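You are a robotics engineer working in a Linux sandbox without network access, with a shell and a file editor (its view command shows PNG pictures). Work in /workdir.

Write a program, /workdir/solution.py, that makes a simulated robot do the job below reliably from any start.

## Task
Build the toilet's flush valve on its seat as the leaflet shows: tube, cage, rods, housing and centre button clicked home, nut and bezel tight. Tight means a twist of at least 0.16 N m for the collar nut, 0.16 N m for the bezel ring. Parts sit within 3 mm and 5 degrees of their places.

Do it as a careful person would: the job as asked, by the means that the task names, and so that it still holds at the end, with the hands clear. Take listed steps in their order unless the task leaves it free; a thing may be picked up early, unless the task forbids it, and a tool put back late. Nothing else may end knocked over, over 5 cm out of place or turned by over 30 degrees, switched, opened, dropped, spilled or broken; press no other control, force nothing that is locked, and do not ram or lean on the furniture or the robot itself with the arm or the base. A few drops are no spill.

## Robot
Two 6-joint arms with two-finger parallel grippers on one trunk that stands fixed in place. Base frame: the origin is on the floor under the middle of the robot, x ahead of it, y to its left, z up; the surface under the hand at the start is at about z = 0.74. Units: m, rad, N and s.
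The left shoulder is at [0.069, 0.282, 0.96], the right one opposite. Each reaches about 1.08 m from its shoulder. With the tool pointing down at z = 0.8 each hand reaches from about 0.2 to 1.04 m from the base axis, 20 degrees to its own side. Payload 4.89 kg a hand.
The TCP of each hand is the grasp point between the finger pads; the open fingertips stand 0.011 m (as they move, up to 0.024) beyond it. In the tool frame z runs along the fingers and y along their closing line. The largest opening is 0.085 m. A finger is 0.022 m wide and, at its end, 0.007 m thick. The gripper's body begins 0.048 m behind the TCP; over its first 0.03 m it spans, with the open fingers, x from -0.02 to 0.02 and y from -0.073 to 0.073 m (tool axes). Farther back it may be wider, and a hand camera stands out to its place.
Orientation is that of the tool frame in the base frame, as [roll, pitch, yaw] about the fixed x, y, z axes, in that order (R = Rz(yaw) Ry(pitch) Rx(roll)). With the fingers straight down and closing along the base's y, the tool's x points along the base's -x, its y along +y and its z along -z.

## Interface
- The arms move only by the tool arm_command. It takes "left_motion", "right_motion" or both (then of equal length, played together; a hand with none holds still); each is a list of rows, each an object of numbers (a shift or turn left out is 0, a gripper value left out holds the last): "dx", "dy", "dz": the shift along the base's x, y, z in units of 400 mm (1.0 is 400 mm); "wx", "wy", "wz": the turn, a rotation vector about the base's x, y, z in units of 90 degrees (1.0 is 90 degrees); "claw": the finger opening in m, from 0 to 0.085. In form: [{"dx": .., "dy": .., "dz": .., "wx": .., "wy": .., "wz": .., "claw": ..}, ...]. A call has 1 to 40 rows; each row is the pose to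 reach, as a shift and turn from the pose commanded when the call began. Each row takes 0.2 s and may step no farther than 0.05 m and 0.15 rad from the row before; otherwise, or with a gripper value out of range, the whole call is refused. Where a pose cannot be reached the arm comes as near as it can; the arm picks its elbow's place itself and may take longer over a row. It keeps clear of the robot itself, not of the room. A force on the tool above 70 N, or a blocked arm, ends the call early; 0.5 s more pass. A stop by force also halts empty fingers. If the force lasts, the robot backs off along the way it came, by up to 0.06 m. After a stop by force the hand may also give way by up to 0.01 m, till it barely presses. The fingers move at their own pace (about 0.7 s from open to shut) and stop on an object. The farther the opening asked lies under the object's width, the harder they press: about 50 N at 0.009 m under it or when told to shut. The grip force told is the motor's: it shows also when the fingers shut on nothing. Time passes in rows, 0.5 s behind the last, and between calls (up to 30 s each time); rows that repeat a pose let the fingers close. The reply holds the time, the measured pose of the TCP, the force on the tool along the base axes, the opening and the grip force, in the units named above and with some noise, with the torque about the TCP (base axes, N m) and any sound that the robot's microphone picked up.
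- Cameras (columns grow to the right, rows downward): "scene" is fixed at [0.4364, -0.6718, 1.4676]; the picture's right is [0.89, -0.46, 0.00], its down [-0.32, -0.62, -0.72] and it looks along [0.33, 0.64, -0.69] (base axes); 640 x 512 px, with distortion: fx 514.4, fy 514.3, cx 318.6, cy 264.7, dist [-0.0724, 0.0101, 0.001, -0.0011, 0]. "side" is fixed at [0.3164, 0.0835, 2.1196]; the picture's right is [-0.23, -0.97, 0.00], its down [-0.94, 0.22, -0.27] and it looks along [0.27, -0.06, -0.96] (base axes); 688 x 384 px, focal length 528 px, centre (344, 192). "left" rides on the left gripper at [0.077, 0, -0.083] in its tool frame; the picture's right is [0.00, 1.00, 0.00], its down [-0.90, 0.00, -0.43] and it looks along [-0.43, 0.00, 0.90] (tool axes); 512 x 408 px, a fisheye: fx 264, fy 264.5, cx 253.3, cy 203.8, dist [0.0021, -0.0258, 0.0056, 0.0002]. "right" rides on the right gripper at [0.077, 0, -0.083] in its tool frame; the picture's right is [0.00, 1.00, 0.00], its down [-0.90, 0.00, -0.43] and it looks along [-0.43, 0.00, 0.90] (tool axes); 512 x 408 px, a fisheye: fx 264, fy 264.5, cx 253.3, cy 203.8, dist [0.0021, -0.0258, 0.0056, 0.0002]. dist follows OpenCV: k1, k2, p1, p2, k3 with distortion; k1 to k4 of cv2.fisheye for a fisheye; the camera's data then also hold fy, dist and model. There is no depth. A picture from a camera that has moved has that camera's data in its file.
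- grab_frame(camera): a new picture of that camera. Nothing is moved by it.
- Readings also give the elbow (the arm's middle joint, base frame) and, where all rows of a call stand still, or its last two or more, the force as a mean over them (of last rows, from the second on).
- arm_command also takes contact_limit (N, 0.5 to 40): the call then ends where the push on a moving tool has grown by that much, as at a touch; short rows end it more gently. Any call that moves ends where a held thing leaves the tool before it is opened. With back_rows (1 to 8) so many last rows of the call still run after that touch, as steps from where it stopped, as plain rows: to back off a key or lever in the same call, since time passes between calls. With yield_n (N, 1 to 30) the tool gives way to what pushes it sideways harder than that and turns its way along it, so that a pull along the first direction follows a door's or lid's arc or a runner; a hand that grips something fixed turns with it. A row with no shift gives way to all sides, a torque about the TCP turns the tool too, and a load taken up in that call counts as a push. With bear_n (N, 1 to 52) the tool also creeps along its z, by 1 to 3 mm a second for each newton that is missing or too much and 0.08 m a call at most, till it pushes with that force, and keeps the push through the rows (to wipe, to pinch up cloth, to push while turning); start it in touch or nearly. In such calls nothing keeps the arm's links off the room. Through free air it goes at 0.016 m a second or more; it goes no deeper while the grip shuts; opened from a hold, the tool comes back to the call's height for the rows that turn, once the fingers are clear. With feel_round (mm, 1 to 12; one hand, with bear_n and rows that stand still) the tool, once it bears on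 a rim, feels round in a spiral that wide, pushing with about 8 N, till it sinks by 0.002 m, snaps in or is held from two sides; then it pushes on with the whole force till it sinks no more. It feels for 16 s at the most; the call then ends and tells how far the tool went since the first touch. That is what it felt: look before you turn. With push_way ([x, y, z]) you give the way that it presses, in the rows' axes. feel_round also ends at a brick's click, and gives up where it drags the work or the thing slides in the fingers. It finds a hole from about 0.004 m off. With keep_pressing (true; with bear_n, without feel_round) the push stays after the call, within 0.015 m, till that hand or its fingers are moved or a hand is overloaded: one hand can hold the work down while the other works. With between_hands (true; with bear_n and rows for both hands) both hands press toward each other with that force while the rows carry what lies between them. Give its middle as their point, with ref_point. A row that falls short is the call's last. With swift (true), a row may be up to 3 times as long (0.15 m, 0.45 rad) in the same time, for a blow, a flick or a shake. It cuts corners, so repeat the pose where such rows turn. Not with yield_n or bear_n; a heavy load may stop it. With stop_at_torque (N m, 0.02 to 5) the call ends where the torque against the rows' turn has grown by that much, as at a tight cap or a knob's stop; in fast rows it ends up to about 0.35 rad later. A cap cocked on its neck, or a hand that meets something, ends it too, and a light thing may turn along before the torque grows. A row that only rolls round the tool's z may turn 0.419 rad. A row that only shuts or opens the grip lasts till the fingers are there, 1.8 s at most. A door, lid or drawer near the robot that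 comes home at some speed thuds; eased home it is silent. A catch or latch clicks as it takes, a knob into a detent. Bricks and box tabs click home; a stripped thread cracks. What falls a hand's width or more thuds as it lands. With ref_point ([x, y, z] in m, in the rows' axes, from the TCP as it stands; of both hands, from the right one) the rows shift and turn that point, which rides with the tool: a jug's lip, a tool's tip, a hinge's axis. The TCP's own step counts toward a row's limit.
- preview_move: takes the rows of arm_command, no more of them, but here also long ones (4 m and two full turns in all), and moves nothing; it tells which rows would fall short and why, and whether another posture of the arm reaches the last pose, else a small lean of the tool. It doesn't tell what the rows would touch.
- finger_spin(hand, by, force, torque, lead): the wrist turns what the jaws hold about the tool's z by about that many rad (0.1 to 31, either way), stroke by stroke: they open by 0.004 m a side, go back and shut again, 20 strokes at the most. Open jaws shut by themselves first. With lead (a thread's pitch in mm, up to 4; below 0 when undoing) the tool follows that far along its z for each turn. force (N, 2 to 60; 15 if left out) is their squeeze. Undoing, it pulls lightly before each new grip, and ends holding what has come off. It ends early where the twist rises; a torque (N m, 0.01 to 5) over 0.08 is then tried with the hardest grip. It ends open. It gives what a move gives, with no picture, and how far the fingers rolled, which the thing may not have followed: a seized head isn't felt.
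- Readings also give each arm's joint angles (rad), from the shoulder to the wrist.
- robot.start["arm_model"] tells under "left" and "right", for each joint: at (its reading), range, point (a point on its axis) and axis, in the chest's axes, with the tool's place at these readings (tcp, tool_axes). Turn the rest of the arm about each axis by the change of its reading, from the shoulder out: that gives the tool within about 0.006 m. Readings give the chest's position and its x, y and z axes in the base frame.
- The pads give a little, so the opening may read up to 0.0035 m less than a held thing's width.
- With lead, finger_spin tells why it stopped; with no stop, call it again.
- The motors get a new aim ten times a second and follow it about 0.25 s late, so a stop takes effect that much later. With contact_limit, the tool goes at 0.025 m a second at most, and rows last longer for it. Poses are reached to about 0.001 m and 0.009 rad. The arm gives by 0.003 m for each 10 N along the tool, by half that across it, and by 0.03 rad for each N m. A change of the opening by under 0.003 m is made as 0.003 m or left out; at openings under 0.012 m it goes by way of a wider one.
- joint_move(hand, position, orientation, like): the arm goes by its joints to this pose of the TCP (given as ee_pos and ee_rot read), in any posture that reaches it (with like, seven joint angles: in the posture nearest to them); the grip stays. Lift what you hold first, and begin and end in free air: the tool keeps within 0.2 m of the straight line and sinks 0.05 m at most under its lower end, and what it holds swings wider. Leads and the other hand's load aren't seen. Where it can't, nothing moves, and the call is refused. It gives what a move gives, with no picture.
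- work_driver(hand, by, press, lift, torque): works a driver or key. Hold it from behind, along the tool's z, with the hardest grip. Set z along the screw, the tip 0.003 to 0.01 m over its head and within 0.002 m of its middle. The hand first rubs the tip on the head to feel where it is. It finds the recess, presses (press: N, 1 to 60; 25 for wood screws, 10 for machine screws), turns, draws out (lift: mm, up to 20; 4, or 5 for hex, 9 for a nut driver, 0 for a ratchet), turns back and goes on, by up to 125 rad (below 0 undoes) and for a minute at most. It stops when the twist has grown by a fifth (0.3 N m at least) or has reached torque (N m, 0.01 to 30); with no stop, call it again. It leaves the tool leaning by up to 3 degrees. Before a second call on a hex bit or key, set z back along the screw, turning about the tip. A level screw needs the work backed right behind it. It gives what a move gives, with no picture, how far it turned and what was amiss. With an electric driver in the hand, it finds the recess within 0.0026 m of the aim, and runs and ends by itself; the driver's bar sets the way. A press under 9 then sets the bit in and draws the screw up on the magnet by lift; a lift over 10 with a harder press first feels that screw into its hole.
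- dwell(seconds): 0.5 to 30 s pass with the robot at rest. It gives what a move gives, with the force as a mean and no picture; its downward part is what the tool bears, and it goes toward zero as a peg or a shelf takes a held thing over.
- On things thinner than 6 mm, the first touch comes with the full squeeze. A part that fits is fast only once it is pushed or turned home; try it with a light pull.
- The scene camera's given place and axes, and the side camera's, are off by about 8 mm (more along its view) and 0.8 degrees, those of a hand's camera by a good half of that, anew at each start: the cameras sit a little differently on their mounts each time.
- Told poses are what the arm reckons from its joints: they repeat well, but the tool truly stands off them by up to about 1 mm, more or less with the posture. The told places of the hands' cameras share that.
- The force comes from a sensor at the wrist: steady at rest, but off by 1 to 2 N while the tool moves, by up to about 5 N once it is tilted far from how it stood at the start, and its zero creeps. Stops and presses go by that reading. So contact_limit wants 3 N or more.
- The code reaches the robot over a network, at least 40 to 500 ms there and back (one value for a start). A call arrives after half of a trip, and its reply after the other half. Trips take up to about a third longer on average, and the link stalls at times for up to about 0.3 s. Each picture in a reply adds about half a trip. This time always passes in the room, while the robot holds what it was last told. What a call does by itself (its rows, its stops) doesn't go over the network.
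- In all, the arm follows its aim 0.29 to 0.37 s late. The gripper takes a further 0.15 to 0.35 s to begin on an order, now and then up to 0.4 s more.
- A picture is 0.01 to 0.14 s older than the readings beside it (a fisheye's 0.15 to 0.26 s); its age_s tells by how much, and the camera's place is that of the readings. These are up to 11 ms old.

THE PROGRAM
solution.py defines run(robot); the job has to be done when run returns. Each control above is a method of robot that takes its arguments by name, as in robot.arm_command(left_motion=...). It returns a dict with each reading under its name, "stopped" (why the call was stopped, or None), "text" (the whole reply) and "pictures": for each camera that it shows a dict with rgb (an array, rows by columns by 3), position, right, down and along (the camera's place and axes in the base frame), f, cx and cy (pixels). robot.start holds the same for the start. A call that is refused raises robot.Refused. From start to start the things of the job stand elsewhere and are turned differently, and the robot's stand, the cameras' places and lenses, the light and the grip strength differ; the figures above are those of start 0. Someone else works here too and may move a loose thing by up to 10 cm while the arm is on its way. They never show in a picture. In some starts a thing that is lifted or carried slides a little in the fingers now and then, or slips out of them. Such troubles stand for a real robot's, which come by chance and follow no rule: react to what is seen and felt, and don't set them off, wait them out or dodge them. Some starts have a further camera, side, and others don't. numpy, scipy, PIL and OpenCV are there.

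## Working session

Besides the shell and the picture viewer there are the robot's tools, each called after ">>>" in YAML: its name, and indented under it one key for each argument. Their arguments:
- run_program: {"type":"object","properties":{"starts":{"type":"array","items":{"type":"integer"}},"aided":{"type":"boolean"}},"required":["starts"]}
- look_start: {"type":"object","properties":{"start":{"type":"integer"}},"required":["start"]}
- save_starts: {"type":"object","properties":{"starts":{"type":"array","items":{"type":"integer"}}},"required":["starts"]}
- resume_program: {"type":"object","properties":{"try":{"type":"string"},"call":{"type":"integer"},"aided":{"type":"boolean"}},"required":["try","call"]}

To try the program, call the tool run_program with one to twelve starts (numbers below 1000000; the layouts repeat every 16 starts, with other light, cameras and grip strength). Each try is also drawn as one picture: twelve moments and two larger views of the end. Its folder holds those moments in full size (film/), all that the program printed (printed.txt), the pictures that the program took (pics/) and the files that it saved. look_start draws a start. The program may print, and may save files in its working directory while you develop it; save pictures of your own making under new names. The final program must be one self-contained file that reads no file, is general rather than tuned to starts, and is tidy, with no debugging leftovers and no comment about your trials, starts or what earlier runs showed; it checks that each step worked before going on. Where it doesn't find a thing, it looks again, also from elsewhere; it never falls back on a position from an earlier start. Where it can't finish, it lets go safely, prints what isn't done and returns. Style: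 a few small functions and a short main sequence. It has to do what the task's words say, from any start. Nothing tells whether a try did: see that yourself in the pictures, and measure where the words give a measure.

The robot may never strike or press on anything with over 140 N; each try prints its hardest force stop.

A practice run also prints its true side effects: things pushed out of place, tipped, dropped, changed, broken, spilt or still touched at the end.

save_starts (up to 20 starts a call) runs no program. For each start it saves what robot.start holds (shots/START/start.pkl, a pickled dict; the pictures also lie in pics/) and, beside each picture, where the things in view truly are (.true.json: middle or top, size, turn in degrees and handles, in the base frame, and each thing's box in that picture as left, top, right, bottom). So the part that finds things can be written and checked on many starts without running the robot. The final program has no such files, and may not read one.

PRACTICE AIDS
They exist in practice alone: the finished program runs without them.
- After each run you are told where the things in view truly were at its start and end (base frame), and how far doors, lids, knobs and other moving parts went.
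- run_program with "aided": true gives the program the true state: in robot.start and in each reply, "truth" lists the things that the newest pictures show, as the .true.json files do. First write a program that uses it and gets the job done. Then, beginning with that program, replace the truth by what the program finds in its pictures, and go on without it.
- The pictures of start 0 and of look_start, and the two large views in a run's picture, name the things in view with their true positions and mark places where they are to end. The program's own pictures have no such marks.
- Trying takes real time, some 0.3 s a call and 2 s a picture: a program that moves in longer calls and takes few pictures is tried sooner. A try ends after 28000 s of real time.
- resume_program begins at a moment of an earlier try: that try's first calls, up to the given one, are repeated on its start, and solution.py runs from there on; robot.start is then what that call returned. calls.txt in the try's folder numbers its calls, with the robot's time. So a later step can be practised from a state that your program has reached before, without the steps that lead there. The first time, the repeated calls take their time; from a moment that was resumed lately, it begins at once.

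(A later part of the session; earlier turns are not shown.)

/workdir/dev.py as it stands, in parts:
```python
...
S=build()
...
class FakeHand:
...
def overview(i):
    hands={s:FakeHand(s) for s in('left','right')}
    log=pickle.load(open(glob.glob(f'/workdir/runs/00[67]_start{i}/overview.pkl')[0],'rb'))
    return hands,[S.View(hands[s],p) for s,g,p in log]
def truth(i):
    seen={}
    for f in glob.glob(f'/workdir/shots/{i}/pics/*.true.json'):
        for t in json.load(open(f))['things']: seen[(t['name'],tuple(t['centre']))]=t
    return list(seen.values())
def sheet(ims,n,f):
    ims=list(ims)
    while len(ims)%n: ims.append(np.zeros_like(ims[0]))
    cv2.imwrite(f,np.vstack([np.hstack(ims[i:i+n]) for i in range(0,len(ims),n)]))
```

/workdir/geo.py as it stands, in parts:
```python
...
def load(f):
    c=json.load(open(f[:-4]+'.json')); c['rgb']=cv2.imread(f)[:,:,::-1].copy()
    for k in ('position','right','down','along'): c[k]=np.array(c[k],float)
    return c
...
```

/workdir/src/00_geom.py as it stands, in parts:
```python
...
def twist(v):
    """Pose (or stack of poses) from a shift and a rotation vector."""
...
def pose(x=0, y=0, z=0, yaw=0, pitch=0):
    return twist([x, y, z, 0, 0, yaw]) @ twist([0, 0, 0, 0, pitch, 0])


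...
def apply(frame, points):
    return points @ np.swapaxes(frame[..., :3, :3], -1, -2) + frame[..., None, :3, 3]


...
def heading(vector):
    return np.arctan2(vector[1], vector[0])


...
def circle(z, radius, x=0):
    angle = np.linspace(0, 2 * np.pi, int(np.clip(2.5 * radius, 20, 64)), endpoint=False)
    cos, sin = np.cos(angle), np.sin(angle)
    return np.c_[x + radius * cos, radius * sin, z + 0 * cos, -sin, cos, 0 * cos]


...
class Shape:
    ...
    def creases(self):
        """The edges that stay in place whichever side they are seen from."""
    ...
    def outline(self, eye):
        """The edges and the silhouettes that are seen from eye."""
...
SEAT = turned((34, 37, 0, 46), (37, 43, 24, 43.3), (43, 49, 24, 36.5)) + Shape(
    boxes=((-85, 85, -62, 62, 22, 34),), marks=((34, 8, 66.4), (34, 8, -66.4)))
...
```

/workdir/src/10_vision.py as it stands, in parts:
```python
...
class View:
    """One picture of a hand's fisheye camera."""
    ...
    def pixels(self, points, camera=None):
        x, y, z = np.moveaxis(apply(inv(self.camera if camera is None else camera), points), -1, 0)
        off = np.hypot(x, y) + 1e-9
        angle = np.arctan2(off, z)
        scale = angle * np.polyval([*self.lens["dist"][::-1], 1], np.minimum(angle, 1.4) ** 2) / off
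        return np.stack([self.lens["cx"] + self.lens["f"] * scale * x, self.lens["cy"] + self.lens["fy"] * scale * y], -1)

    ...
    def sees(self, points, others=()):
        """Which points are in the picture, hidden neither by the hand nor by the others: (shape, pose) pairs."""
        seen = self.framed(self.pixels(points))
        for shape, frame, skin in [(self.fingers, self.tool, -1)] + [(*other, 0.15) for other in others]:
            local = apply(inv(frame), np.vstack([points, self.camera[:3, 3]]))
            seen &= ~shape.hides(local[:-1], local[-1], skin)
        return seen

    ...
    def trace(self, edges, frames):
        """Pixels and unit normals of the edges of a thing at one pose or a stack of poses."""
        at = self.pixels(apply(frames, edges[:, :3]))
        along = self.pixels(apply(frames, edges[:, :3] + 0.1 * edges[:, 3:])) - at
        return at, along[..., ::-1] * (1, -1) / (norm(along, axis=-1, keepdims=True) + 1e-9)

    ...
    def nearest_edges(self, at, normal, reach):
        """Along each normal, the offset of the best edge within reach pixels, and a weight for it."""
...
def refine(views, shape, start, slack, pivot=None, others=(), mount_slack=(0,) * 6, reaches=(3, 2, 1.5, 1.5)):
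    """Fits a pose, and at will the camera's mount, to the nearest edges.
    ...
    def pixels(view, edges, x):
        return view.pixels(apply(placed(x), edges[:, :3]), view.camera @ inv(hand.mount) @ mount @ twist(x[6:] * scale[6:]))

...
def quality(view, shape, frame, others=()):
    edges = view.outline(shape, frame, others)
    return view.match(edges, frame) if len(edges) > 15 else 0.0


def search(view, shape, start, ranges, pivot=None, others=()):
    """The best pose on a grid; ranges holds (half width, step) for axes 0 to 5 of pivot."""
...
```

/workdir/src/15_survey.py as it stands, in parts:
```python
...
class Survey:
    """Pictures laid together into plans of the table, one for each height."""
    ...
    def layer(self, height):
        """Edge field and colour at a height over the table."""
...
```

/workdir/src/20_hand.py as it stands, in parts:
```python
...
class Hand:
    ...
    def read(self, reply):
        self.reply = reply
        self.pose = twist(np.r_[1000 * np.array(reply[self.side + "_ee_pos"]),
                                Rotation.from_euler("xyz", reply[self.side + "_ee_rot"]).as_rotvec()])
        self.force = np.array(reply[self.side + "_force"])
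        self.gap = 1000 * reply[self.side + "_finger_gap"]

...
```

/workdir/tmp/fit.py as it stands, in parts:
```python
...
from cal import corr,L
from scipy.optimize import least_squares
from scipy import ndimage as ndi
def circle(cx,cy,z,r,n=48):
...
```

```bash
cd /workdir; cat src/00_geom.py src/10_vision.py
```

```text
"""Builds the toilet's flush valve on its seat, in the order of the leaflet.

Lengths are in mm, angles in rad, forces in N; poses are 4 x 4 matrices in the base frame.
Things are found by fitting their outlines to the pictures of the two hand cameras.
"""
import itertools
from dataclasses import dataclass
from functools import cached_property, lru_cache

import cv2
import numpy as np
from numpy.linalg import inv, norm
from scipy.spatial.transform import Rotation

TABLE = 740.0


class Failed(Exception):
    """A step could not be done."""


# ---------------------------------------------------------------- poses

def twist(v):
    """Pose (or stack of poses) from a shift and a rotation vector."""
    v = np.asarray(v, float)
    out = np.zeros(v.shape[:-1] + (4, 4))
    out[..., :3, :3] = Rotation.from_rotvec(v[..., 3:]).as_matrix()
    out[..., :3, 3] = v[..., :3]
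    out[..., 3, 3] = 1
    return out


def pose(x=0, y=0, z=0, yaw=0, pitch=0):
    return twist([x, y, z, 0, 0, yaw]) @ twist([0, 0, 0, 0, pitch, 0])


def tool_pose(x, y, z, yaw=0, lean=0):
    """Fingers down; at yaw 0 the camera is on the robot's side, and a lean above 0 brings it to the top."""
    return pose(x, y, z, yaw, np.pi + lean)


def raised(frame, height):
    return pose(z=height) @ frame


def apply(frame, points):
    return points @ np.swapaxes(frame[..., :3, :3], -1, -2) + frame[..., None, :3, 3]


def turn_vector(frame):
    return Rotation.from_matrix(frame[:3, :3]).as_rotvec()


def heading(vector):
    return np.arctan2(vector[1], vector[0])


def wrap(angle):
    return (angle + np.pi) % (2 * np.pi) - np.pi


def grid(*axes):
    return np.stack(np.meshgrid(*axes, indexing="ij"), -1).reshape(-1, len(axes))


# ---------------------------------------------------------------- shapes

def circle(z, radius, x=0):
    angle = np.linspace(0, 2 * np.pi, int(np.clip(2.5 * radius, 20, 64)), endpoint=False)
    cos, sin = np.cos(angle), np.sin(angle)
    return np.c_[x + radius * cos, radius * sin, z + 0 * cos, -sin, cos, 0 * cos]


def segment(a, b):
    a, step = np.array(a, float), np.subtract(b, a)
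    count = int(np.clip(norm(step) / 3, 2, 20))
    return np.c_[a + np.outer((np.arange(count) + 0.5) / count, step), np.tile(step / norm(step), (count, 1))]


def span(start, way, low, high):
    """The stretch of the rays start + t * way that lies between low and high, for one coordinate."""
    way = np.where(abs(way) < 1e-9, 1e-9, way)
    a, b = (low - start) / way, (high - start) / way
    return np.minimum(a, b), np.maximum(a, b)


@dataclass(frozen=True)
class Shape:
    """A solid, z up from its foot. Edges are rows of a point and its tangent."""
    rings: tuple = ()   # (z from, z to, inner radius, outer radius, x)
    boxes: tuple = ()   # (x from, x to, y from, y to, z from, z to)
    marks: tuple = ()   # circles on its faces: (z, radius, x)

    def __add__(self, other):
        return Shape(self.rings + other.rings, self.boxes + other.boxes, self.marks + other.marks)

    def shifted(self, dx, dz):
        return Shape(tuple((a + dz, b + dz, inner, outer, x + dx) for a, b, inner, outer, x in self.rings),
                     tuple((a + dx, b + dx, c, d, e + dz, f + dz) for a, b, c, d, e, f in self.boxes),
                     tuple((z + dz, radius, x + dx) for z, radius, x in self.marks))

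    @cached_property
    def height(self):
        return max([ring[1] for ring in self.rings] + [box[5] for box in self.boxes])

    @cached_property
    def creases(self):
        """The edges that stay in place whichever side they are seen from."""
        def solid(z, radius, x):
            return any(a < z < b and inner < radius < outer and at == x for a, b, inner, outer, at in self.rings)
        rims = {(z, r, ring[4]) for ring in self.rings for z in ring[:2] for r in ring[2:4] if r}
        edges = [circle(z, r, x) for z, r, x in sorted(rims)
                 if sum(solid(z + dz, r + dr, x) for dz in (-0.1, 0.1) for dr in (-0.1, 0.1)) % 2]
        edges += [circle(*mark) for mark in self.marks]
        for x0, x1, y0, y1, _, top in self.boxes:
            corners = [(x0, y0, top), (x1, y0, top), (x1, y1, top), (x0, y1, top)]
            edges += [segment(corners[i - 1], corners[i]) for i in range(4)]
        return np.vstack(edges)

    def outline(self, eye):
        """The edges and the silhouettes that are seen from eye."""
        edges = [self.creases]
        for low, high, _, radius, x in self.rings:
            away = np.hypot(eye[0] - x, eye[1])
            if away > 1.2 * radius and high - low > 8:
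                for angle in heading((eye[0] - x, eye[1])) + np.array([-1, 1]) * np.arccos(radius / away):
                    at = (x + radius * np.cos(angle), radius * np.sin(angle))
                    edges.append(segment((*at, low), (*at, high)))
        edges = np.vstack(edges)
        return edges[~self.hides(edges[:, :3], eye)]

    def hides(self, points, eye, skin=0.15):
        """Which of the points this solid, less its skin, hides from eye."""
        way = eye - points
        hidden = np.zeros(len(points), bool)
        for low, high, inner, outer, x in self.rings:
            enter, leave = np.clip(span(points[:, 2], way[:, 2], low + skin, high - skin), 0, 1)
            start, flat = points[:, :2] - (x, 0), way[:, :2]
            nearest = np.clip(-(start * flat).sum(1) / ((flat ** 2).sum(1) + 1e-9), enter, leave)
            least, *ends = (norm(start + t[:, None] * flat, axis=1) for t in (nearest, enter, leave))
            hidden |= (enter < leave) & (least < outer - skin) & (np.maximum(*ends) > (inner and inner + skin))
        for box in self.boxes:
            enter, leave = np.clip(span(points, way, np.add(box[::2], skin), np.subtract(box[1::2], skin)), 0, 1)
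            hidden |= enter.max(1) < leave.min(1)
        return hidden

    @cached_property
    def hull(self):
        """Points on its outside, for testing clearance."""
        points = [circle(z, outer, x)[::3, :3] for low, high, _, outer, x in self.rings
                  for z in np.linspace(low, high, 2 + int((high - low) / 25))]
        points += [grid(*(np.linspace(a, b, 2 + int((b - a) / 14)) for a, b in zip(box[::2], box[1::2])))
                   for box in self.boxes]
        return np.vstack(points)


def turned(*rings, marks=()):
    return Shape(rings=tuple((*ring, 0) for ring in rings), marks=marks)


SEAT = turned((34, 37, 0, 46), (37, 43, 24, 43.3), (43, 49, 24, 36.5)) + Shape(
    boxes=((-85, 85, -62, 62, 22, 34),), marks=((34, 8, 66.4), (34, 8, -66.4)))
HOLDER = Shape(boxes=((-65, 65, -28, 28, 0, 22),))
ROD = turned((0, 69, 0, 5.9), (69, 82.6, 0, 4))
ROD_X = 37
SHAPES = {
    "seat": SEAT,
    "holder": HOLDER,
    "seal disc": turned((0, 6, 0, 23), (6, 10, 0, 32), (10, 24, 14.3, 18.1)),
    "overflow tube": turned((0, 168, 11.4, 13.8), marks=((158.2, 13.8, 0), (163, 13.8, 0))),
    "ring float": turned((0, 30, 14.7, 27.9)),
    "valve cage": turned((0, 68, 37, 40.6), (68, 71, 14.6, 40.6), (71, 92, 14.6, 20.5)) + Shape(
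        rings=((68, 84, 6.3, 9.5, ROD_X), (68, 84, 6.3, 9.5, -ROD_X))),
    "first rod": ROD,
    "second rod": ROD,
    "slider weight": turned((0, 22, 6.3, 14.3)),
    "stop collar": turned((0, 16, 6.3, 10.9)),
    "small float": turned((0, 32, 6.3, 14.3)),
    "top bridge": Shape(boxes=((-50, 50, -21, 21, 0, 10),), marks=((10, 14.8, 0), (10, 4.8, ROD_X), (10, 4.8, -ROD_X))),
    "collar nut": turned((0, 12, 14.1, 20.1)),
    "button housing": turned((0, 12.3, 14, 17.5), (12.3, 16.5, 0, 25.5), (16.5, 32, 22.3, 25.5)),
    "ring button": turned((0, 15.7, 10.4, 21.8), (15.7, 28, 10.4, 19.3)),
    "centre button": turned((0, 38, 0, 10)),
    "bezel ring": turned((0, 10, 25.5, 28.4), (10, 13, 19.9, 28.4)),
}

CAMERA = twist([77, 0, -83, 0, -0.4451, 0]) @ pose(yaw=np.pi / 2)
WRIST = Shape(rings=((-200, -100, 0, 39, 0), (-300, -200, 0, 58, 0)),
              boxes=((-59, -33, -19, 19, -122, -84), (66, 101, -14, 14, -118, -84)))


def fingertip(gap):
    """How far the fingertips stand beyond the TCP."""
    return np.interp(gap, (0, 20, 40, 60, 70, 85), (24.1, 24.2, 22.6, 18.8, 16.2, 11.1))


@lru_cache(maxsize=None)
def gripper(gap):
    """Fingers and palm in the tool frame, at an opening in whole mm."""
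    pad, tip = gap / 2, fingertip(gap)
    finger = ((-11, 11, pad, pad + 7, tip - 8, tip), (-11, 11, pad, pad + 14, tip - 38, tip - 8),
              (-20, 20, pad, pad + 30, tip - 52, tip - 35))
    other = tuple((a, b, -d, -c, e, f) for a, b, c, d, e, f in finger)
    return Shape(boxes=finger + other + ((-20, 20, -73, 73, -100, -48),))


# ---------------------------------------------------------------- pictures

def edge_field(image):
    """Per pixel: the edge's strength, from 0 to 1, at twice the angle of its normal."""
    image = cv2.GaussianBlur(image, (0, 0), 0.7)
    dx, dy = (cv2.Sobel(image, -1, i, 1 - i) / 8 for i in (1, 0))
    xx, yy, xy = (dx * dx).sum(2), (dy * dy).sum(2), (dx * dy).sum(2)
    grain = np.median((xx + yy)[::4, ::4][image[::4, ::4].sum(2) > 0])
    return (xx - yy + 2j * xy) / (xx + yy + 5 * grain + 4)


class View:
    """One picture of a hand's fisheye camera."""

    def __init__(self, hand, picture):
        self.hand, self.lens = hand, picture
        self.rgb = picture["rgb"].astype(np.float32)
        self.smooth = cv2.GaussianBlur(self.rgb, (0, 0), 0.6)
        self.told = twist(np.r_[1000 * np.array(picture["position"]), 0, 0, 0])
        self.told[:3, :3] = Rotation.from_matrix(np.array([picture[k] for k in ("right", "down", "along")]).T).as_matrix()
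        self.tool = self.told @ inv(CAMERA)
        self.fingers = gripper(round(hand.gap))

    @property
    def camera(self):
        return self.told @ self.hand.mount

    @cached_property
    def field(self):
        return edge_field(self.rgb)

    def pixels(self, points, camera=None):
        x, y, z = np.moveaxis(apply(inv(self.camera if camera is None else camera), points), -1, 0)
        off = np.hypot(x, y) + 1e-9
        angle = np.arctan2(off, z)
        scale = angle * np.polyval([*self.lens["dist"][::-1], 1], np.minimum(angle, 1.4) ** 2) / off
        return np.stack([self.lens["cx"] + self.lens["f"] * scale * x, self.lens["cy"] + self.lens["fy"] * scale * y], -1)

    def framed(self, pixels):
        off = pixels - (self.lens["cx"], self.lens["cy"])
        return (abs(off) < np.array(self.rgb.shape[1::-1]) / 2 - 8).all(-1) & (norm(off, axis=-1) < 262)

    def sees(self, points, others=()):
        """Which points are in the picture, hidden neither by the hand nor by the others: (shape, pose) pairs."""
        seen = self.framed(self.pixels(points))
        for shape, frame, skin in [(self.fingers, self.tool, -1)] + [(*other, 0.15) for other in others]:
            local = apply(inv(frame), np.vstack([points, self.camera[:3, 3]]))
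            seen &= ~shape.hides(local[:-1], local[-1], skin)
        return seen

    def outline(self, shape, frame, others=()):
        edges = shape.outline((inv(frame) @ self.camera)[:3, 3])
        return edges[self.sees(apply(frame, edges[:, :3]), others)]

    def trace(self, edges, frames):
        """Pixels and unit normals of the edges of a thing at one pose or a stack of poses."""
        at = self.pixels(apply(frames, edges[:, :3]))
        along = self.pixels(apply(frames, edges[:, :3] + 0.1 * edges[:, 3:])) - at
        return at, along[..., ::-1] * (1, -1) / (norm(along, axis=-1, keepdims=True) + 1e-9)

    def match(self, edges, frames):
        """How well the edges lie on edges of the picture, at each pose: 1 at best, about 0 by chance."""
        at, normal = self.trace(edges, frames)
        column, row = np.moveaxis(np.rint(at).astype(int).clip(0, np.array(self.rgb.shape[1::-1]) - 1), -1, 0)
        return (self.field[row, column] * (normal @ (1, -1j)) ** 2).real.mean(-1)

    def sample(self, pixels):
        pixels = pixels.astype(np.float32)
        return cv2.remap(self.smooth, pixels[..., 0], pixels[..., 1], cv2.INTER_CUBIC)

    def nearest_edges(self, at, normal, reach):
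        """Along each normal, the offset of the best edge within reach pixels, and a weight for it."""
        steps = np.arange(-reach - 1, reach + 1.01, 0.25)
        line = at[:, None] + steps[:, None] * normal[:, None]
        profile = sum(self.sample(line + side * normal[:, None, ::-1] * (1, -1)) for side in (-1, 0, 1)) / 3
        slope, steps = norm(profile[:, 6:] - profile[:, :-6], axis=2), steps[3:-3]
        before, here, after = slope[:, :-2], slope[:, 1:-1], slope[:, 2:]
        peaks = here * (here >= before) * (here >= after) * np.exp(-(steps[1:-1] / reach) ** 2)
        best = np.arange(len(at)), peaks.argmax(1)
        bend = np.minimum(before[best] - 2 * here[best] + after[best], -1e-3)
        offset = steps[1:-1][best[1]] + np.clip((before[best] - after[best]) / bend, -1, 1) / 8
        return offset, peaks[best] ** 2 / (peaks[best] ** 2 + 12 ** 2)

    def colour(self, points):
        return np.median(self.sample(self.pixels(points)[None])[0], axis=0)


def refine(views, shape, start, slack, pivot=None, others=(), mount_slack=(0,) * 6, reaches=(3, 2, 1.5, 1.5)):
    """Fits a pose, and at will the camera's mount, to the nearest edges.

    slack is how far the pose is likely to be off along and about the axes of pivot.
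    """
    pivot = start if pivot is None else pivot
    scale, x = np.r_[slack, mount_slack], np.zeros(12)
    free = np.flatnonzero(scale)
    hand = views[0].hand
    mount, inner = hand.mount, inv(pivot) @ start

    def placed(x):
        return pivot @ twist(x[:6] * scale[:6]) @ inner

    def pixels(view, edges, x):
        return view.pixels(apply(placed(x), edges[:, :3]), view.camera @ inv(hand.mount) @ mount @ twist(x[6:] * scale[6:]))

    for reach in reaches:
        slopes, offsets, weights = [np.zeros((0, len(free)))], [[]], [[]]
        for view in views:
            edges = view.outline(shape, placed(x), others)
            if len(edges):
                at, normal = view.trace(edges, placed(x))
                offset, weight = view.nearest_edges(at, normal, reach)
                slopes.append(np.array([((pixels(view, edges, x + 0.01 * np.eye(12)[i]) - at) * normal).sum(1) / 0.01
                                        for i in free]).T)
                offsets.append(offset)
                weights.append(weight)
        slopes, offsets, weights = (np.concatenate(v) for v in (slopes, offsets, weights))
        step = np.zeros(len(free))
        for _ in range(6):
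            trust = weights / (1 + ((offsets - slopes @ step) / (reach / 3)) ** 2)
            step = np.linalg.solve(slopes.T * trust @ slopes + np.eye(len(free)), slopes.T @ (trust * offsets) - x[free])
        x[free] += step
        hand.mount = mount @ twist(x[6:] * scale[6:])
    return placed(x)


def quality(view, shape, frame, others=()):
    edges = view.outline(shape, frame, others)
    return view.match(edges, frame) if len(edges) > 15 else 0.0


def search(view, shape, start, ranges, pivot=None, others=()):
    """The best pose on a grid; ranges holds (half width, step) for axes 0 to 5 of pivot."""
    pivot = start if pivot is None else pivot
    edges = view.outline(shape, start, others)
    if len(edges) < 15:
        return start
    axes = [np.arange(-round(half / step), round(half / step) + 1) * step
            for half, step in (ranges.get(axis, (0, 1)) for axis in range(6))]
    frames = pivot @ twist(grid(*axes)) @ inv(pivot) @ start
    edges = edges[::1 + len(edges) // 200]
    scores = np.concatenate([view.match(edges, frames[i:i + 1000]) for i in range(0, len(frames), 1000)])
    return frames[scores.argmax()]
```

```bash
cd /workdir; cat src/15_survey.py src/20_hand.py tmp/survey_main.py dev.py
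```

```text
# ---------------------------------------------------------------- the table from above

class Survey:
    """Pictures laid together into plans of the table, one for each height."""
    STEP = 1.5
    X, Y = np.arange(230, 1120, STEP), np.arange(-720, 720, STEP)

    def __init__(self, views):
        self.views, self.layers = views, {}

    def layer(self, height):
        """Edge field and colour at a height over the table."""
        if height not in self.layers:
            size = len(self.X), len(self.Y)
            field, colour, total = np.zeros(size, np.complex64), np.zeros((*size, 3), np.float32), np.zeros(size, np.float32)
            for view in self.views:
                eye = view.camera[:3, 3]
                reach = 0.85 * (eye[2] - TABLE - height)
                window = tuple(slice(*np.searchsorted(axis, (at - reach, at + reach))) for axis, at in zip((self.X, self.Y), eye))
                xs, ys = self.X[window[0]], self.Y[window[1]]
                if min(len(xs), len(ys)) < 16:
                    continue
                points = grid(xs, ys, [TABLE + height]).reshape(len(xs), len(ys), 3)
                at = view.pixels(points).astype(np.float32)
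                plan = cv2.remap(view.rgb, at[..., 0], at[..., 1], cv2.INTER_LINEAR)
                coarse = points[::6, ::6]
                seen = view.sees(coarse.reshape(-1, 3)).reshape(coarse.shape[:2]).astype(np.float32)
                weight = cv2.resize(cv2.erode(seen, np.ones((3, 3))), plan.shape[1::-1])
                weight *= np.clip(1.6 - 1.6 * norm(points[..., :2] - eye[:2], axis=-1) / reach, 0, 1)
                field[window] += weight * edge_field(plan)
                colour[window] += weight[..., None] * plan
                total[window] += weight
            self.layers[height] = field / (total + 0.1), (colour / (total[..., None] + 1e-6)).astype(np.uint8)
        return self.layers[height]

    def scores(self, edges):
        """The match of these edges at every place of the table."""
        out = np.zeros((len(self.X), len(self.Y)), np.float32)
        heights = 2 * np.rint(edges[:, 2] / 2).astype(int)
        for height in set(heights):
            own = edges[heights == height]
            cells = np.rint(own[:, :2] / self.STEP).astype(int)
            half = abs(cells).max()
            kernel = np.zeros((2 * half + 1,) * 2, np.complex64)
            np.add.at(kernel, tuple((cells + half).T), (own[:, 3:5] @ (-1, 1j)) ** 2)
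            field = self.layer(height)[0]
            out += cv2.filter2D(field.real, -1, kernel.real) + cv2.filter2D(field.imag, -1, kernel.imag)
        return out / len(edges)

    def candidates(self, shape, yaws, count=6):
        """The places at which the shape's top edges match best, as (score, pose)."""
        edges = shape.creases
        for eye in grid((-150, 150), (-150, 150), [500]):
            edges = edges[~shape.hides(edges[:, :3], eye)]
        scores = np.array([self.scores(np.hstack([apply(pose(yaw=yaw), edges[:, i:i + 3]) for i in (0, 3)])) for yaw in yaws])
        best, found = scores.max(0), []
        for _ in range(count):
            i, j = np.unravel_index(best.argmax(), best.shape)
            found.append((best[i, j], pose(self.X[i], self.Y[j], TABLE, yaws[scores[:, i, j].argmax()])))
            cv2.circle(best, (int(j), int(i)), 10, -1, -1)
        return found


# ---------------------------------------------------------------- arms

def blend(a, b, shares, long_way=False):
    """Tool poses on the way from a to b; the long way turns the other way round the upright."""
    (yaw, lean), (yaw_b, lean_b) = ((heading(f[:, 1]) - np.pi / 2, 0) for f in (a, b))
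    swing = wrap(yaw_b - yaw)
    swing -= long_way * np.copysign(2 * np.pi, swing)
    rest = turn_vector(pose(yaw=-swing) @ b @ inv(a))
    shares = np.asarray(shares)[:, None]
    frames = twist(shares * (0, 0, 0, 0, 0, swing)) @ twist(shares * np.r_[0, 0, 0, rest]) @ a
    frames[:, :3, 3] = a[:3, 3] + shares * (b - a)[:3, 3]
    return frames


class Hand:
    def __init__(self, robot, side):
        self.robot, self.side = robot, side
        self.sign = 1 if side == "left" else -1
        self.base = 1000 * np.add(robot.start["chest position"], robot.start["arm_model"][side]["point"][0])
        self.mount = np.eye(4)
        self.read(robot.start)
        self.aim = self.pose

    def read(self, reply):
        self.reply = reply
        self.pose = twist(np.r_[1000 * np.array(reply[self.side + "_ee_pos"]),
                                Rotation.from_euler("xyz", reply[self.side + "_ee_rot"]).as_rotvec()])
        self.force = np.array(reply[self.side + "_force"])
        self.gap = 1000 * reply[self.side + "_finger_gap"]

    def send(self, frames, gap=None, **options):
        """Runs the tool through the poses; tells whether it got to the last."""
        for first in range(0, len(frames), 40):
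            rows = []
            for frame in frames[first:first + 40]:
                shift, turn = (frame - self.aim)[:3, 3] / 400, turn_vector(frame @ inv(self.aim)) / (np.pi / 2)
                rows.append(dict(zip(("dx", "dy", "dz", "wx", "wy", "wz"), map(float, (*shift, *turn)))))
                if gap is not None:
                    rows[-1]["claw"] = float(np.clip(gap, 0, 85)) / 1000
            self.read(self.robot.arm_command(**{self.side + "_motion": rows}, **options))
            if self.reply["stopped"] or "bear_n" in options:
                self.aim = self.pose
                return not self.reply["stopped"]
            self.aim = frame
        return True

    def line(self, start, goal, step, long_way=False):
        """Rows from start to goal that speed up and slow down gently, step mm long at the most."""
        middle = blend(start, goal, [0, 0.01], long_way)
        angle = 100 * norm(turn_vector(middle[1] @ inv(middle[0])))
        count = int(1.5 * max(norm((goal - start)[:3, 3]) / step, angle / 0.14)) + 2
        share = np.arange(1, count + 1) / count
        return list(blend(start, goal, share ** 2 * (3 - 2 * share), long_way))

    def move(self, goal, gap=None, step=45, **options):
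        return self.send(self.line(self.aim, goal, step) + [goal], gap, **options)

    def look(self):
        return View(self, self.robot.grab_frame(camera=self.side)["pictures"][self.side])

import pickle
def run(robot):
    hands = [Hand(robot, s) for s in ('left', 'right')]
    log = []
    for h in hands:
        h.move(tool_pose(450, h.sign*480, 1080))
    for h in hands:
        for x, y in ((460,420),(630,420),(790,420),(790,140),(630,140),(460,140)):
            h.move(tool_pose(x, h.sign*y, 1000))
            log.append((h.side, h.gap, h.look().lens))
        h.move(tool_pose(450, h.sign*480, 1080))
    pickle.dump(log, open('overview.pkl','wb'))
"""offline helpers"""
import glob, pickle, json, time, types, sys
def build(parts=None):
    src=''.join(open(f).read() for f in sorted(glob.glob('/workdir/src/*.py')))
    m=types.ModuleType('sol'); sys.modules['sol']=m; exec(compile(src,'sol','exec'),m.__dict__); return m
S=build()
import numpy as np, cv2
class FakeHand:
    def __init__(s,side): s.side=side; s.mount=np.eye(4); s.gap=85
def overview(i):
    hands={s:FakeHand(s) for s in('left','right')}
    log=pickle.load(open(glob.glob(f'/workdir/runs/00[67]_start{i}/overview.pkl')[0],'rb'))
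    return hands,[S.View(hands[s],p) for s,g,p in log]
def truth(i):
    seen={}
    for f in glob.glob(f'/workdir/shots/{i}/pics/*.true.json'):
        for t in json.load(open(f))['things']: seen[(t['name'],tuple(t['centre']))]=t
    return list(seen.values())
def sheet(ims,n,f):
    ims=list(ims)
    while len(ims)%n: ims.append(np.zeros_like(ims[0]))
    cv2.imwrite(f,np.vstack([np.hstack(ims[i:i+n]) for i in range(0,len(ims),n)]))
```

```bash
cd /workdir; cat > tmp/t2.py <<'E'
import sys; sys.path.insert(0,'/workdir')
from dev import *
for t in truth(15): print(t)
hands,views=overview(15)
sv=S.Survey(views)
f,c=sv.layer(16)
cv2.imwrite('tmp/a.png',cv2.resize(c[::-1,::-1,::-1],None,fx=1.5,fy=1.5))
E
python tmp/t2.py; cat tmp/t1.py
```

```text
{'name': 'seal disc', 'centre': [0.444, 0.18, 0.752], 'size': [0.064, 0.064, 0.024], 'yaw': -158.0, 'tilt': 0, 'foot_top_z': [0.74, 0.764], 'box': [143, 71, 185, 114]}
{'name': 'ring float', 'centre': [0.529, 0.339, 0.755], 'size': [0.055, 0.055, 0.03], 'yaw': -20.0, 'tilt': 0, 'foot_top_z': [0.74, 0.77], 'box': [247, 124, 285, 163]}
{'name': 'stop collar', 'centre': [0.498, 0.028, 0.748], 'size': [0.021, 0.021, 0.016], 'yaw': -39.0, 'tilt': 0, 'foot_top_z': [0.74, 0.756], 'box': [83, 126, 98, 142]}
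{'name': 'small float', 'centre': [0.544, 0.237, 0.756], 'size': [0.028, 0.028, 0.032], 'yaw': -165.0, 'tilt': 0, 'foot_top_z': [0.74, 0.772], 'box': [189, 142, 211, 165]}
{'name': 'slider weight', 'centre': [0.528, 0.132, 0.751], 'size': [0.028, 0.028, 0.022], 'yaw': 84.0, 'tilt': 0, 'foot_top_z': [0.74, 0.762], 'box': [130, 135, 152, 157]}
{'name': 'top bridge', 'centre': [0.741, -0.073, 0.745], 'size': [0.1, 0.042, 0.01], 'yaw': -114.0, 'tilt': 0, 'foot_top_z': [0.74, 0.75], 'box': [63, 228, 101, 262]}
{'name': 'ring button', 'centre': [0.482, -0.3, 0.754], 'size': [0.043, 0.043, 0.028], 'yaw': 167.0, 'tilt': 0, 'foot_top_z': [0.74, 0.768], 'box': [-14, 135, 5, 158]}
{'name': 'overflow tube', 'centre': [0.702, 0.315, 0.83], 'size': [0.027, 0.027, 0.168], 'yaw': -109.0, 'tilt': 0, 'foot_top_z': [0.746, 0.914], 'box': [238, 233, 260, 308]}
{'name': 'valve cage', 'centre': [0.724, 0.101, 0.786], 'size': [0.093, 0.08, 0.092], 'yaw': 177.0, 'tilt': 0, 'foot_top_z': [0.74, 0.832], 'box': [112, 223, 166, 272]}
{'name': 'guide rod', 'centre': [0.686, 0.27, 0.787], 'size': [0.012, 0.012, 0.083], 'yaw': -109.0, 'tilt': 0, 'foot_top_z': [0.746, 0.829], 'box': [218, 229, 229, 256]}
{'name': 'guide rod', 'centre': [0.672, 0.23, 0.787], 'size': [0.012, 0.012, 0.083], 'yaw': -109.0, 'tilt': 0, 'foot_top_z': [0.746, 0.829], 'box': [192, 222, 207, 249]}
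{'name': 'collar nut', 'centre': [0.415, -0.181, 0.746], 'size': [0.04, 0.04, 0.012], 'yaw': 146.0, 'tilt': 0, 'foot_top_z': [0.74, 0.752], 'box': [9, 97, 28, 122]}
{'name': 'button housing', 'centre': [0.623, -0.164, 0.756], 'size': [0.051, 0.051, 0.032], 'yaw': -112.0, 'tilt': 0, 'foot_top_z': [0.74, 0.772], 'box': [26, 188, 47, 214]}
{'name': 'centre button', 'centre': [0.438, -0.009, 0.75], 'size': [0.02, 0.02, 0.038], 'yaw': 51.0, 'tilt': 90, 'foot_top_z': [0.74, 0.76], 'box': [59, 92, 84, 118]}
{'name': 'bezel ring', 'centre': [0.505, -0.205, 0.747], 'size': [0.057, 0.057, 0.013], 'yaw': 13.0, 'tilt': 0, 'foot_top_z': [0.74, 0.753], 'box': [7, 135, 29, 165]}
{'name': 'leaflet', 'centre': [0.909, -0.111, 0.873], 'size': [0.42, 0.193, 0.265], 'yaw': -90.0, 'tilt': 0, 'foot_top_z': [0.74, 1.005], 'box': [-16, 249, 185, 419]}
import sys; sys.path.insert(0,'/workdir')
from dev import *
ims=[];out={}
for i in range(16):
    hands,views=overview(i); t=time.time()
    sv=S.Survey(views)
    seat=S.Shape(boxes=S.SEAT.boxes,marks=S.SEAT.marks+((34,46,0),))
    c=sv.candidates(seat,np.radians(np.arange(0,180,4)),3)
    print(i,[(round(float(s),2),np.round(p[:2,3]).tolist(),round(np.degrees(S.heading(p[:,0])))) for s,p in c],round(time.time()-t,1))
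    ims.append(cv2.resize(sv.layer(0)[1][::-1,::-1,::-1],None,fx=.5,fy=.5,interpolation=cv2.INTER_AREA))
sheet(ims,4,'tmp/a.png')
```

View /workdir/tmp/a.png

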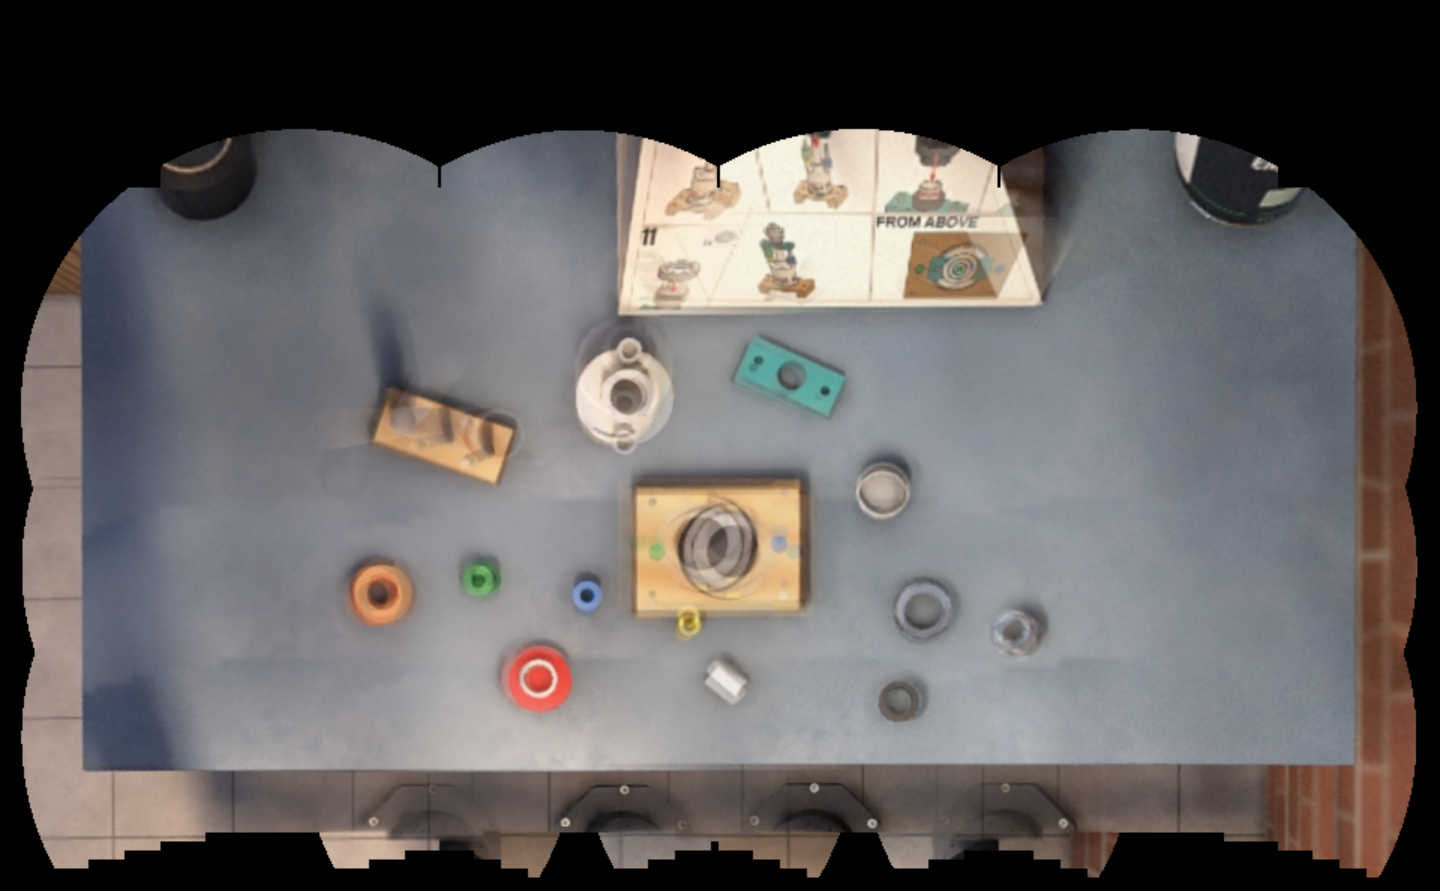

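```bash
cd /workdir; python - <<'E'
import re
s=open('src/10_vision.py').read()
a=s.index('def refine('); b=s.index('def quality(')
s=s[:a]+'''def refine(views, shape, start, slack, pivot=None, others=()):
    """Fits a pose to the nearest edges; slack is how far it is likely to be off along and about the axes of pivot."""
    pivot = start if pivot is None else pivot
    axes = np.diag(slack)[np.flatnonzero(slack)]
    x = np.zeros(len(axes))

    def placed(x):
        return pivot @ twist(x @ axes) @ inv(pivot) @ start

    for reach in (3, 2, 1.5, 1.5):
        rows = [np.zeros((0, len(x) + 2))]
        for view in views:
            edges = view.outline(shape, placed(x), others)
            if len(edges):
                at, normal = view.trace(edges, placed(x))
                nudged = view.pixels(apply(placed(x + 0.01 * np.eye(len(x))), edges[:, :3]))
                rows.append(np.c_[((nudged - at) * normal).sum(-1).T / 0.01, view.nearest_edges(at, normal, reach)])
        rows = np.vstack(rows)
        slopes, offsets, weights, step = rows[:, :-2], rows[:, -2], rows[:, -1], 0 * x
        for _ in range(6):
            trust = weights / (1 + ((offsets - slopes @ step) / (reach / 3)) ** 2)
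            step = np.linalg.solve(slopes.T * trust @ slopes + np.eye(len(x)), slopes.T @ (trust * offsets) - x)
        x = x + step
    return placed(x)


'''+s[b:]
s=s.replace("return offset, peaks[best] ** 2 / (peaks[best] ** 2 + 12 ** 2)","return np.c_[offset, peaks[best] ** 2 / (peaks[best] ** 2 + 12 ** 2)]")
s+='''

def calibrate(views, seat):
    """Finds how the camera sits on its mount from several views of the seat; returns the seat's pose."""
    fits = [refine([view], SEAT, search(view, SEAT, seat, {0: (18, 1.2), 1: (18, 1.2), 5: (0.06, 0.015)}),
                   (3, 3, 6, 0.015, 0.015, 0.015)) for view in views]
    points = SEAT.creases[::8, :3]
    seen = [(view, points[shown], view.pixels(apply(fit, points[shown])))
            for view, fit in zip(views, fits) for shown in [view.sees(apply(fit, points))]]
    slack = np.array([4, 4, 4, 0.008, 0.008, 0.008, 10, 10, 0.3, 0, 0, 0.1])

    def misfit(x):
        mount, frame = twist((x * slack)[:6]), seat @ twist((x * slack)[6:])
        return np.concatenate([(view.pixels(apply(frame, own), view.told @ mount) - at).ravel() for view, own, at in seen] + [x / 2])

    solution = least_squares(misfit, np.zeros(12), loss="soft_l1", f_scale=0.5)
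    views[0].hand.mount = twist((solution.x * slack)[:6])
    print(np.round(solution.x*slack*[1,1,1,1e3,1e3,1e3,1,1,1,1e3,1e3,1e3],2), np.std(solution.fun),[round(quality(v,SEAT,f),2) for v,f in zip(views,fits)])
    return seat @ twist((solution.x * slack)[6:])
'''
open('src/10_vision.py','w').write(s)
s=open('src/00_geom.py').read()
s=s.replace("from scipy.spatial","from scipy.optimize import least_squares\nfrom scipy.spatial")
open('src/00_geom.py','w').write(s)
E
cat > tmp/t2.py <<'E'
import sys; sys.path.insert(0,'/workdir')
from dev import *
np.set_printoptions(suppress=True,linewidth=200)
L=pickle.load(open('runs/004_start15/survey15.pkl','rb'))
for side,idx in (('right',range(0,9)),('left',range(28,37))):
    h=FakeHand(side)
    vs=[S.View(h,L[i]['pic']) for i in idx]
    for v in vs: print(np.round(v.tool[:3,3]),round(np.degrees(S.heading(v.tool[:,1]))-90),np.round(v.tool[2,2],2))
    for sub in (range(9),(0,1,2,3),(0,2,4,6,8),(1,3,5,7)):
        h.mount=np.eye(4); t=time.time()
        seat=S.calibrate([vs[i] for i in sub],S.pose(574,3,740,np.pi/2+0.02))
        print(seat[:3,3],time.time()-t)
E
python tmp/t2.py
```

```text
[567.  -3. 855.] -90 -1.0
[546.  22. 928.] -46 -1.0
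[571.   0. 855.] 0 -1.0
[556.  -0. 837.] 0 -0.9
[546. -21. 928.] 46 -1.0
[567.   4. 855.] 90 -1.0
[567. -19. 844.] 90 -0.9
[590. -21. 928.] -222 -1.0
[ 502.    0. 1000.] 0 -1.0
[  1.29  -3.35  -1.42   2.43  -3.74  -6.72  -2.57   4.21   0.44   0.     0.   -20.16] 0.20265423696098595 [np.float64(0.41), np.float64(0.42), np.float64(0.4), np.float64(0.28), np.float64(0.44), np.float64(0.37), np.float64(0.29), np.float64(0.51), np.float64(0.61)]
[569.84431454   0.34244356 740.44278939] 1.9845495223999023
[  1.87  -3.04  -1.76   3.71  -7.26  -1.96  -2.59   4.36   0.72   0.     0.   -25.56] 0.1309694183045235 [np.float64(0.41), np.float64(0.42), np.float64(0.4), np.float64(0.29)]
[569.68885387   0.31836889 740.71755921] 0.8557236194610596
[  0.99  -3.38  -1.23   3.33  -2.31 -11.02  -2.48   4.33   0.14   0.     0.   -15.37] 0.10218863197145452 [np.float64(0.39), np.float64(0.39), np.float64(0.42), np.float64(0.28), np.float64(0.59)]
[569.72213394   0.43442928 740.14348309] 1.0364348888397217
[  1.27  -4.48  -0.58  -1.01  -3.81  -5.06  -2.7    4.03  -0.44   0.     0.   -21.87] 0.16133980954354601 [np.float64(0.39), np.float64(0.22), np.float64(0.33), np.float64(0.49)]
[570.02778715   0.21562721 739.55901804] 0.8182380199432373
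[567.   3. 855.] -270 -1.0
[545. -22. 927.] 46 -1.0
[571.   0. 855.] 0 -1.0
[556.  -0. 837.] 0 -0.9
[546.  22. 928.] -46 -1.0
[567.  -4. 855.] -90 -1.0
[567.  19. 843.] -90 -0.9
[590.  21. 928.] -138 -1.0
[ 502.   -0. 1000.] 0 -1.0
[  0.07   4.67  -0.92   4.16  -3.65   0.79  -3.27   4.44  -0.01   0.     0.   -17.75] 0.12203953517052174 [np.float64(0.41), np.float64(0.49), np.float64(0.4), np.float64(0.25), np.float64(0.48), np.float64(0.36), np.float64(0.33), np.float64(0.52), np.float64(0.64)]
[569.6274284   -0.35594354 739.99377687] 1.8517944812774658
[  0.16   4.05  -0.57   1.67  -4.6    1.08  -3.28   4.31  -0.46   0.     0.   -18.23] 0.07524718463107193 [np.float64(0.41), np.float64(0.47), np.float64(0.41), np.float64(0.27)]
[569.75264788  -0.36666165 739.53947347] 0.7392332553863525
[  0.09   4.61  -0.87   4.22  -3.6    2.07  -3.28   4.43  -0.03   0.     0.   -19.25] 0.09676693004588427 [np.float64(0.41), np.float64(0.4), np.float64(0.49), np.float64(0.32), np.float64(0.65)]
[569.63528283  -0.36897773 739.97322825] 0.9614949226379395
[ -0.05   4.88  -1.16   4.17  -3.44  -0.08  -3.3    4.51   0.26   0.     0.   -16.43] 0.08578532323336911 [np.float64(0.46), np.float64(0.25), np.float64(0.36), np.float64(0.49)]
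[569.55319257  -0.39181322 740.25880242] 0.7065863609313965
```

```bash
cd /workdir; cat >> dev.py <<'E'
def overlay(view,items,scale=2,crop=None,others=()):
    """items: (shape,pose); crop: half size in px round the first item"""
    im=cv2.resize(view.rgb.astype(np.uint8)[...,::-1],None,fx=scale,fy=scale,interpolation=cv2.INTER_CUBIC)
    c=None
    for k,(sh,fr) in enumerate(items):
        e=view.outline(sh,fr,[o for j,o in enumerate(items) if j!=k]+list(others))
        if len(e)==0: continue
        at=view.pixels(S.apply(fr,e[:,:3]))
        if c is None: c=(at.min(0)+at.max(0))/2
        for p in at: cv2.circle(im,tuple(int(v) for v in np.rint(((p+.5)*scale-.5)*16)),12,[(0,0,255),(255,0,255),(0,255,255),(255,255,0)][k%4],-1,cv2.LINE_AA,4)
    if crop:
        if c is None: c=np.array([256,204])
        im=cv2.getRectSubPix(im,(2*crop*scale,2*crop*scale),tuple(float(round(v)) for v in c*scale))
    return im
E
cat > tmp/t2.py <<'E'
import sys; sys.path.insert(0,'/workdir')
from dev import *
np.set_printoptions(suppress=True,linewidth=200)
L=pickle.load(open('runs/004_start15/survey15.pkl','rb'))
h=FakeHand('right')
vs=[S.View(h,L[i]['pic']) for i in range(9)]
seat=S.calibrate(vs,S.pose(574,3,740,np.pi/2+0.02))
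sheet([overlay(vs[i],[(S.SEAT,seat)],2,170) for i in (0,1,3,6)],2,'tmp/a.png')
E
python tmp/t2.py
```

```text
[  1.29  -3.35  -1.42   2.43  -3.74  -6.72  -2.57   4.21   0.44   0.     0.   -20.16] 0.20265423696098595 [np.float64(0.41), np.float64(0.42), np.float64(0.4), np.float64(0.28), np.float64(0.44), np.float64(0.37), np.float64(0.29), np.float64(0.51), np.float64(0.61)]
```

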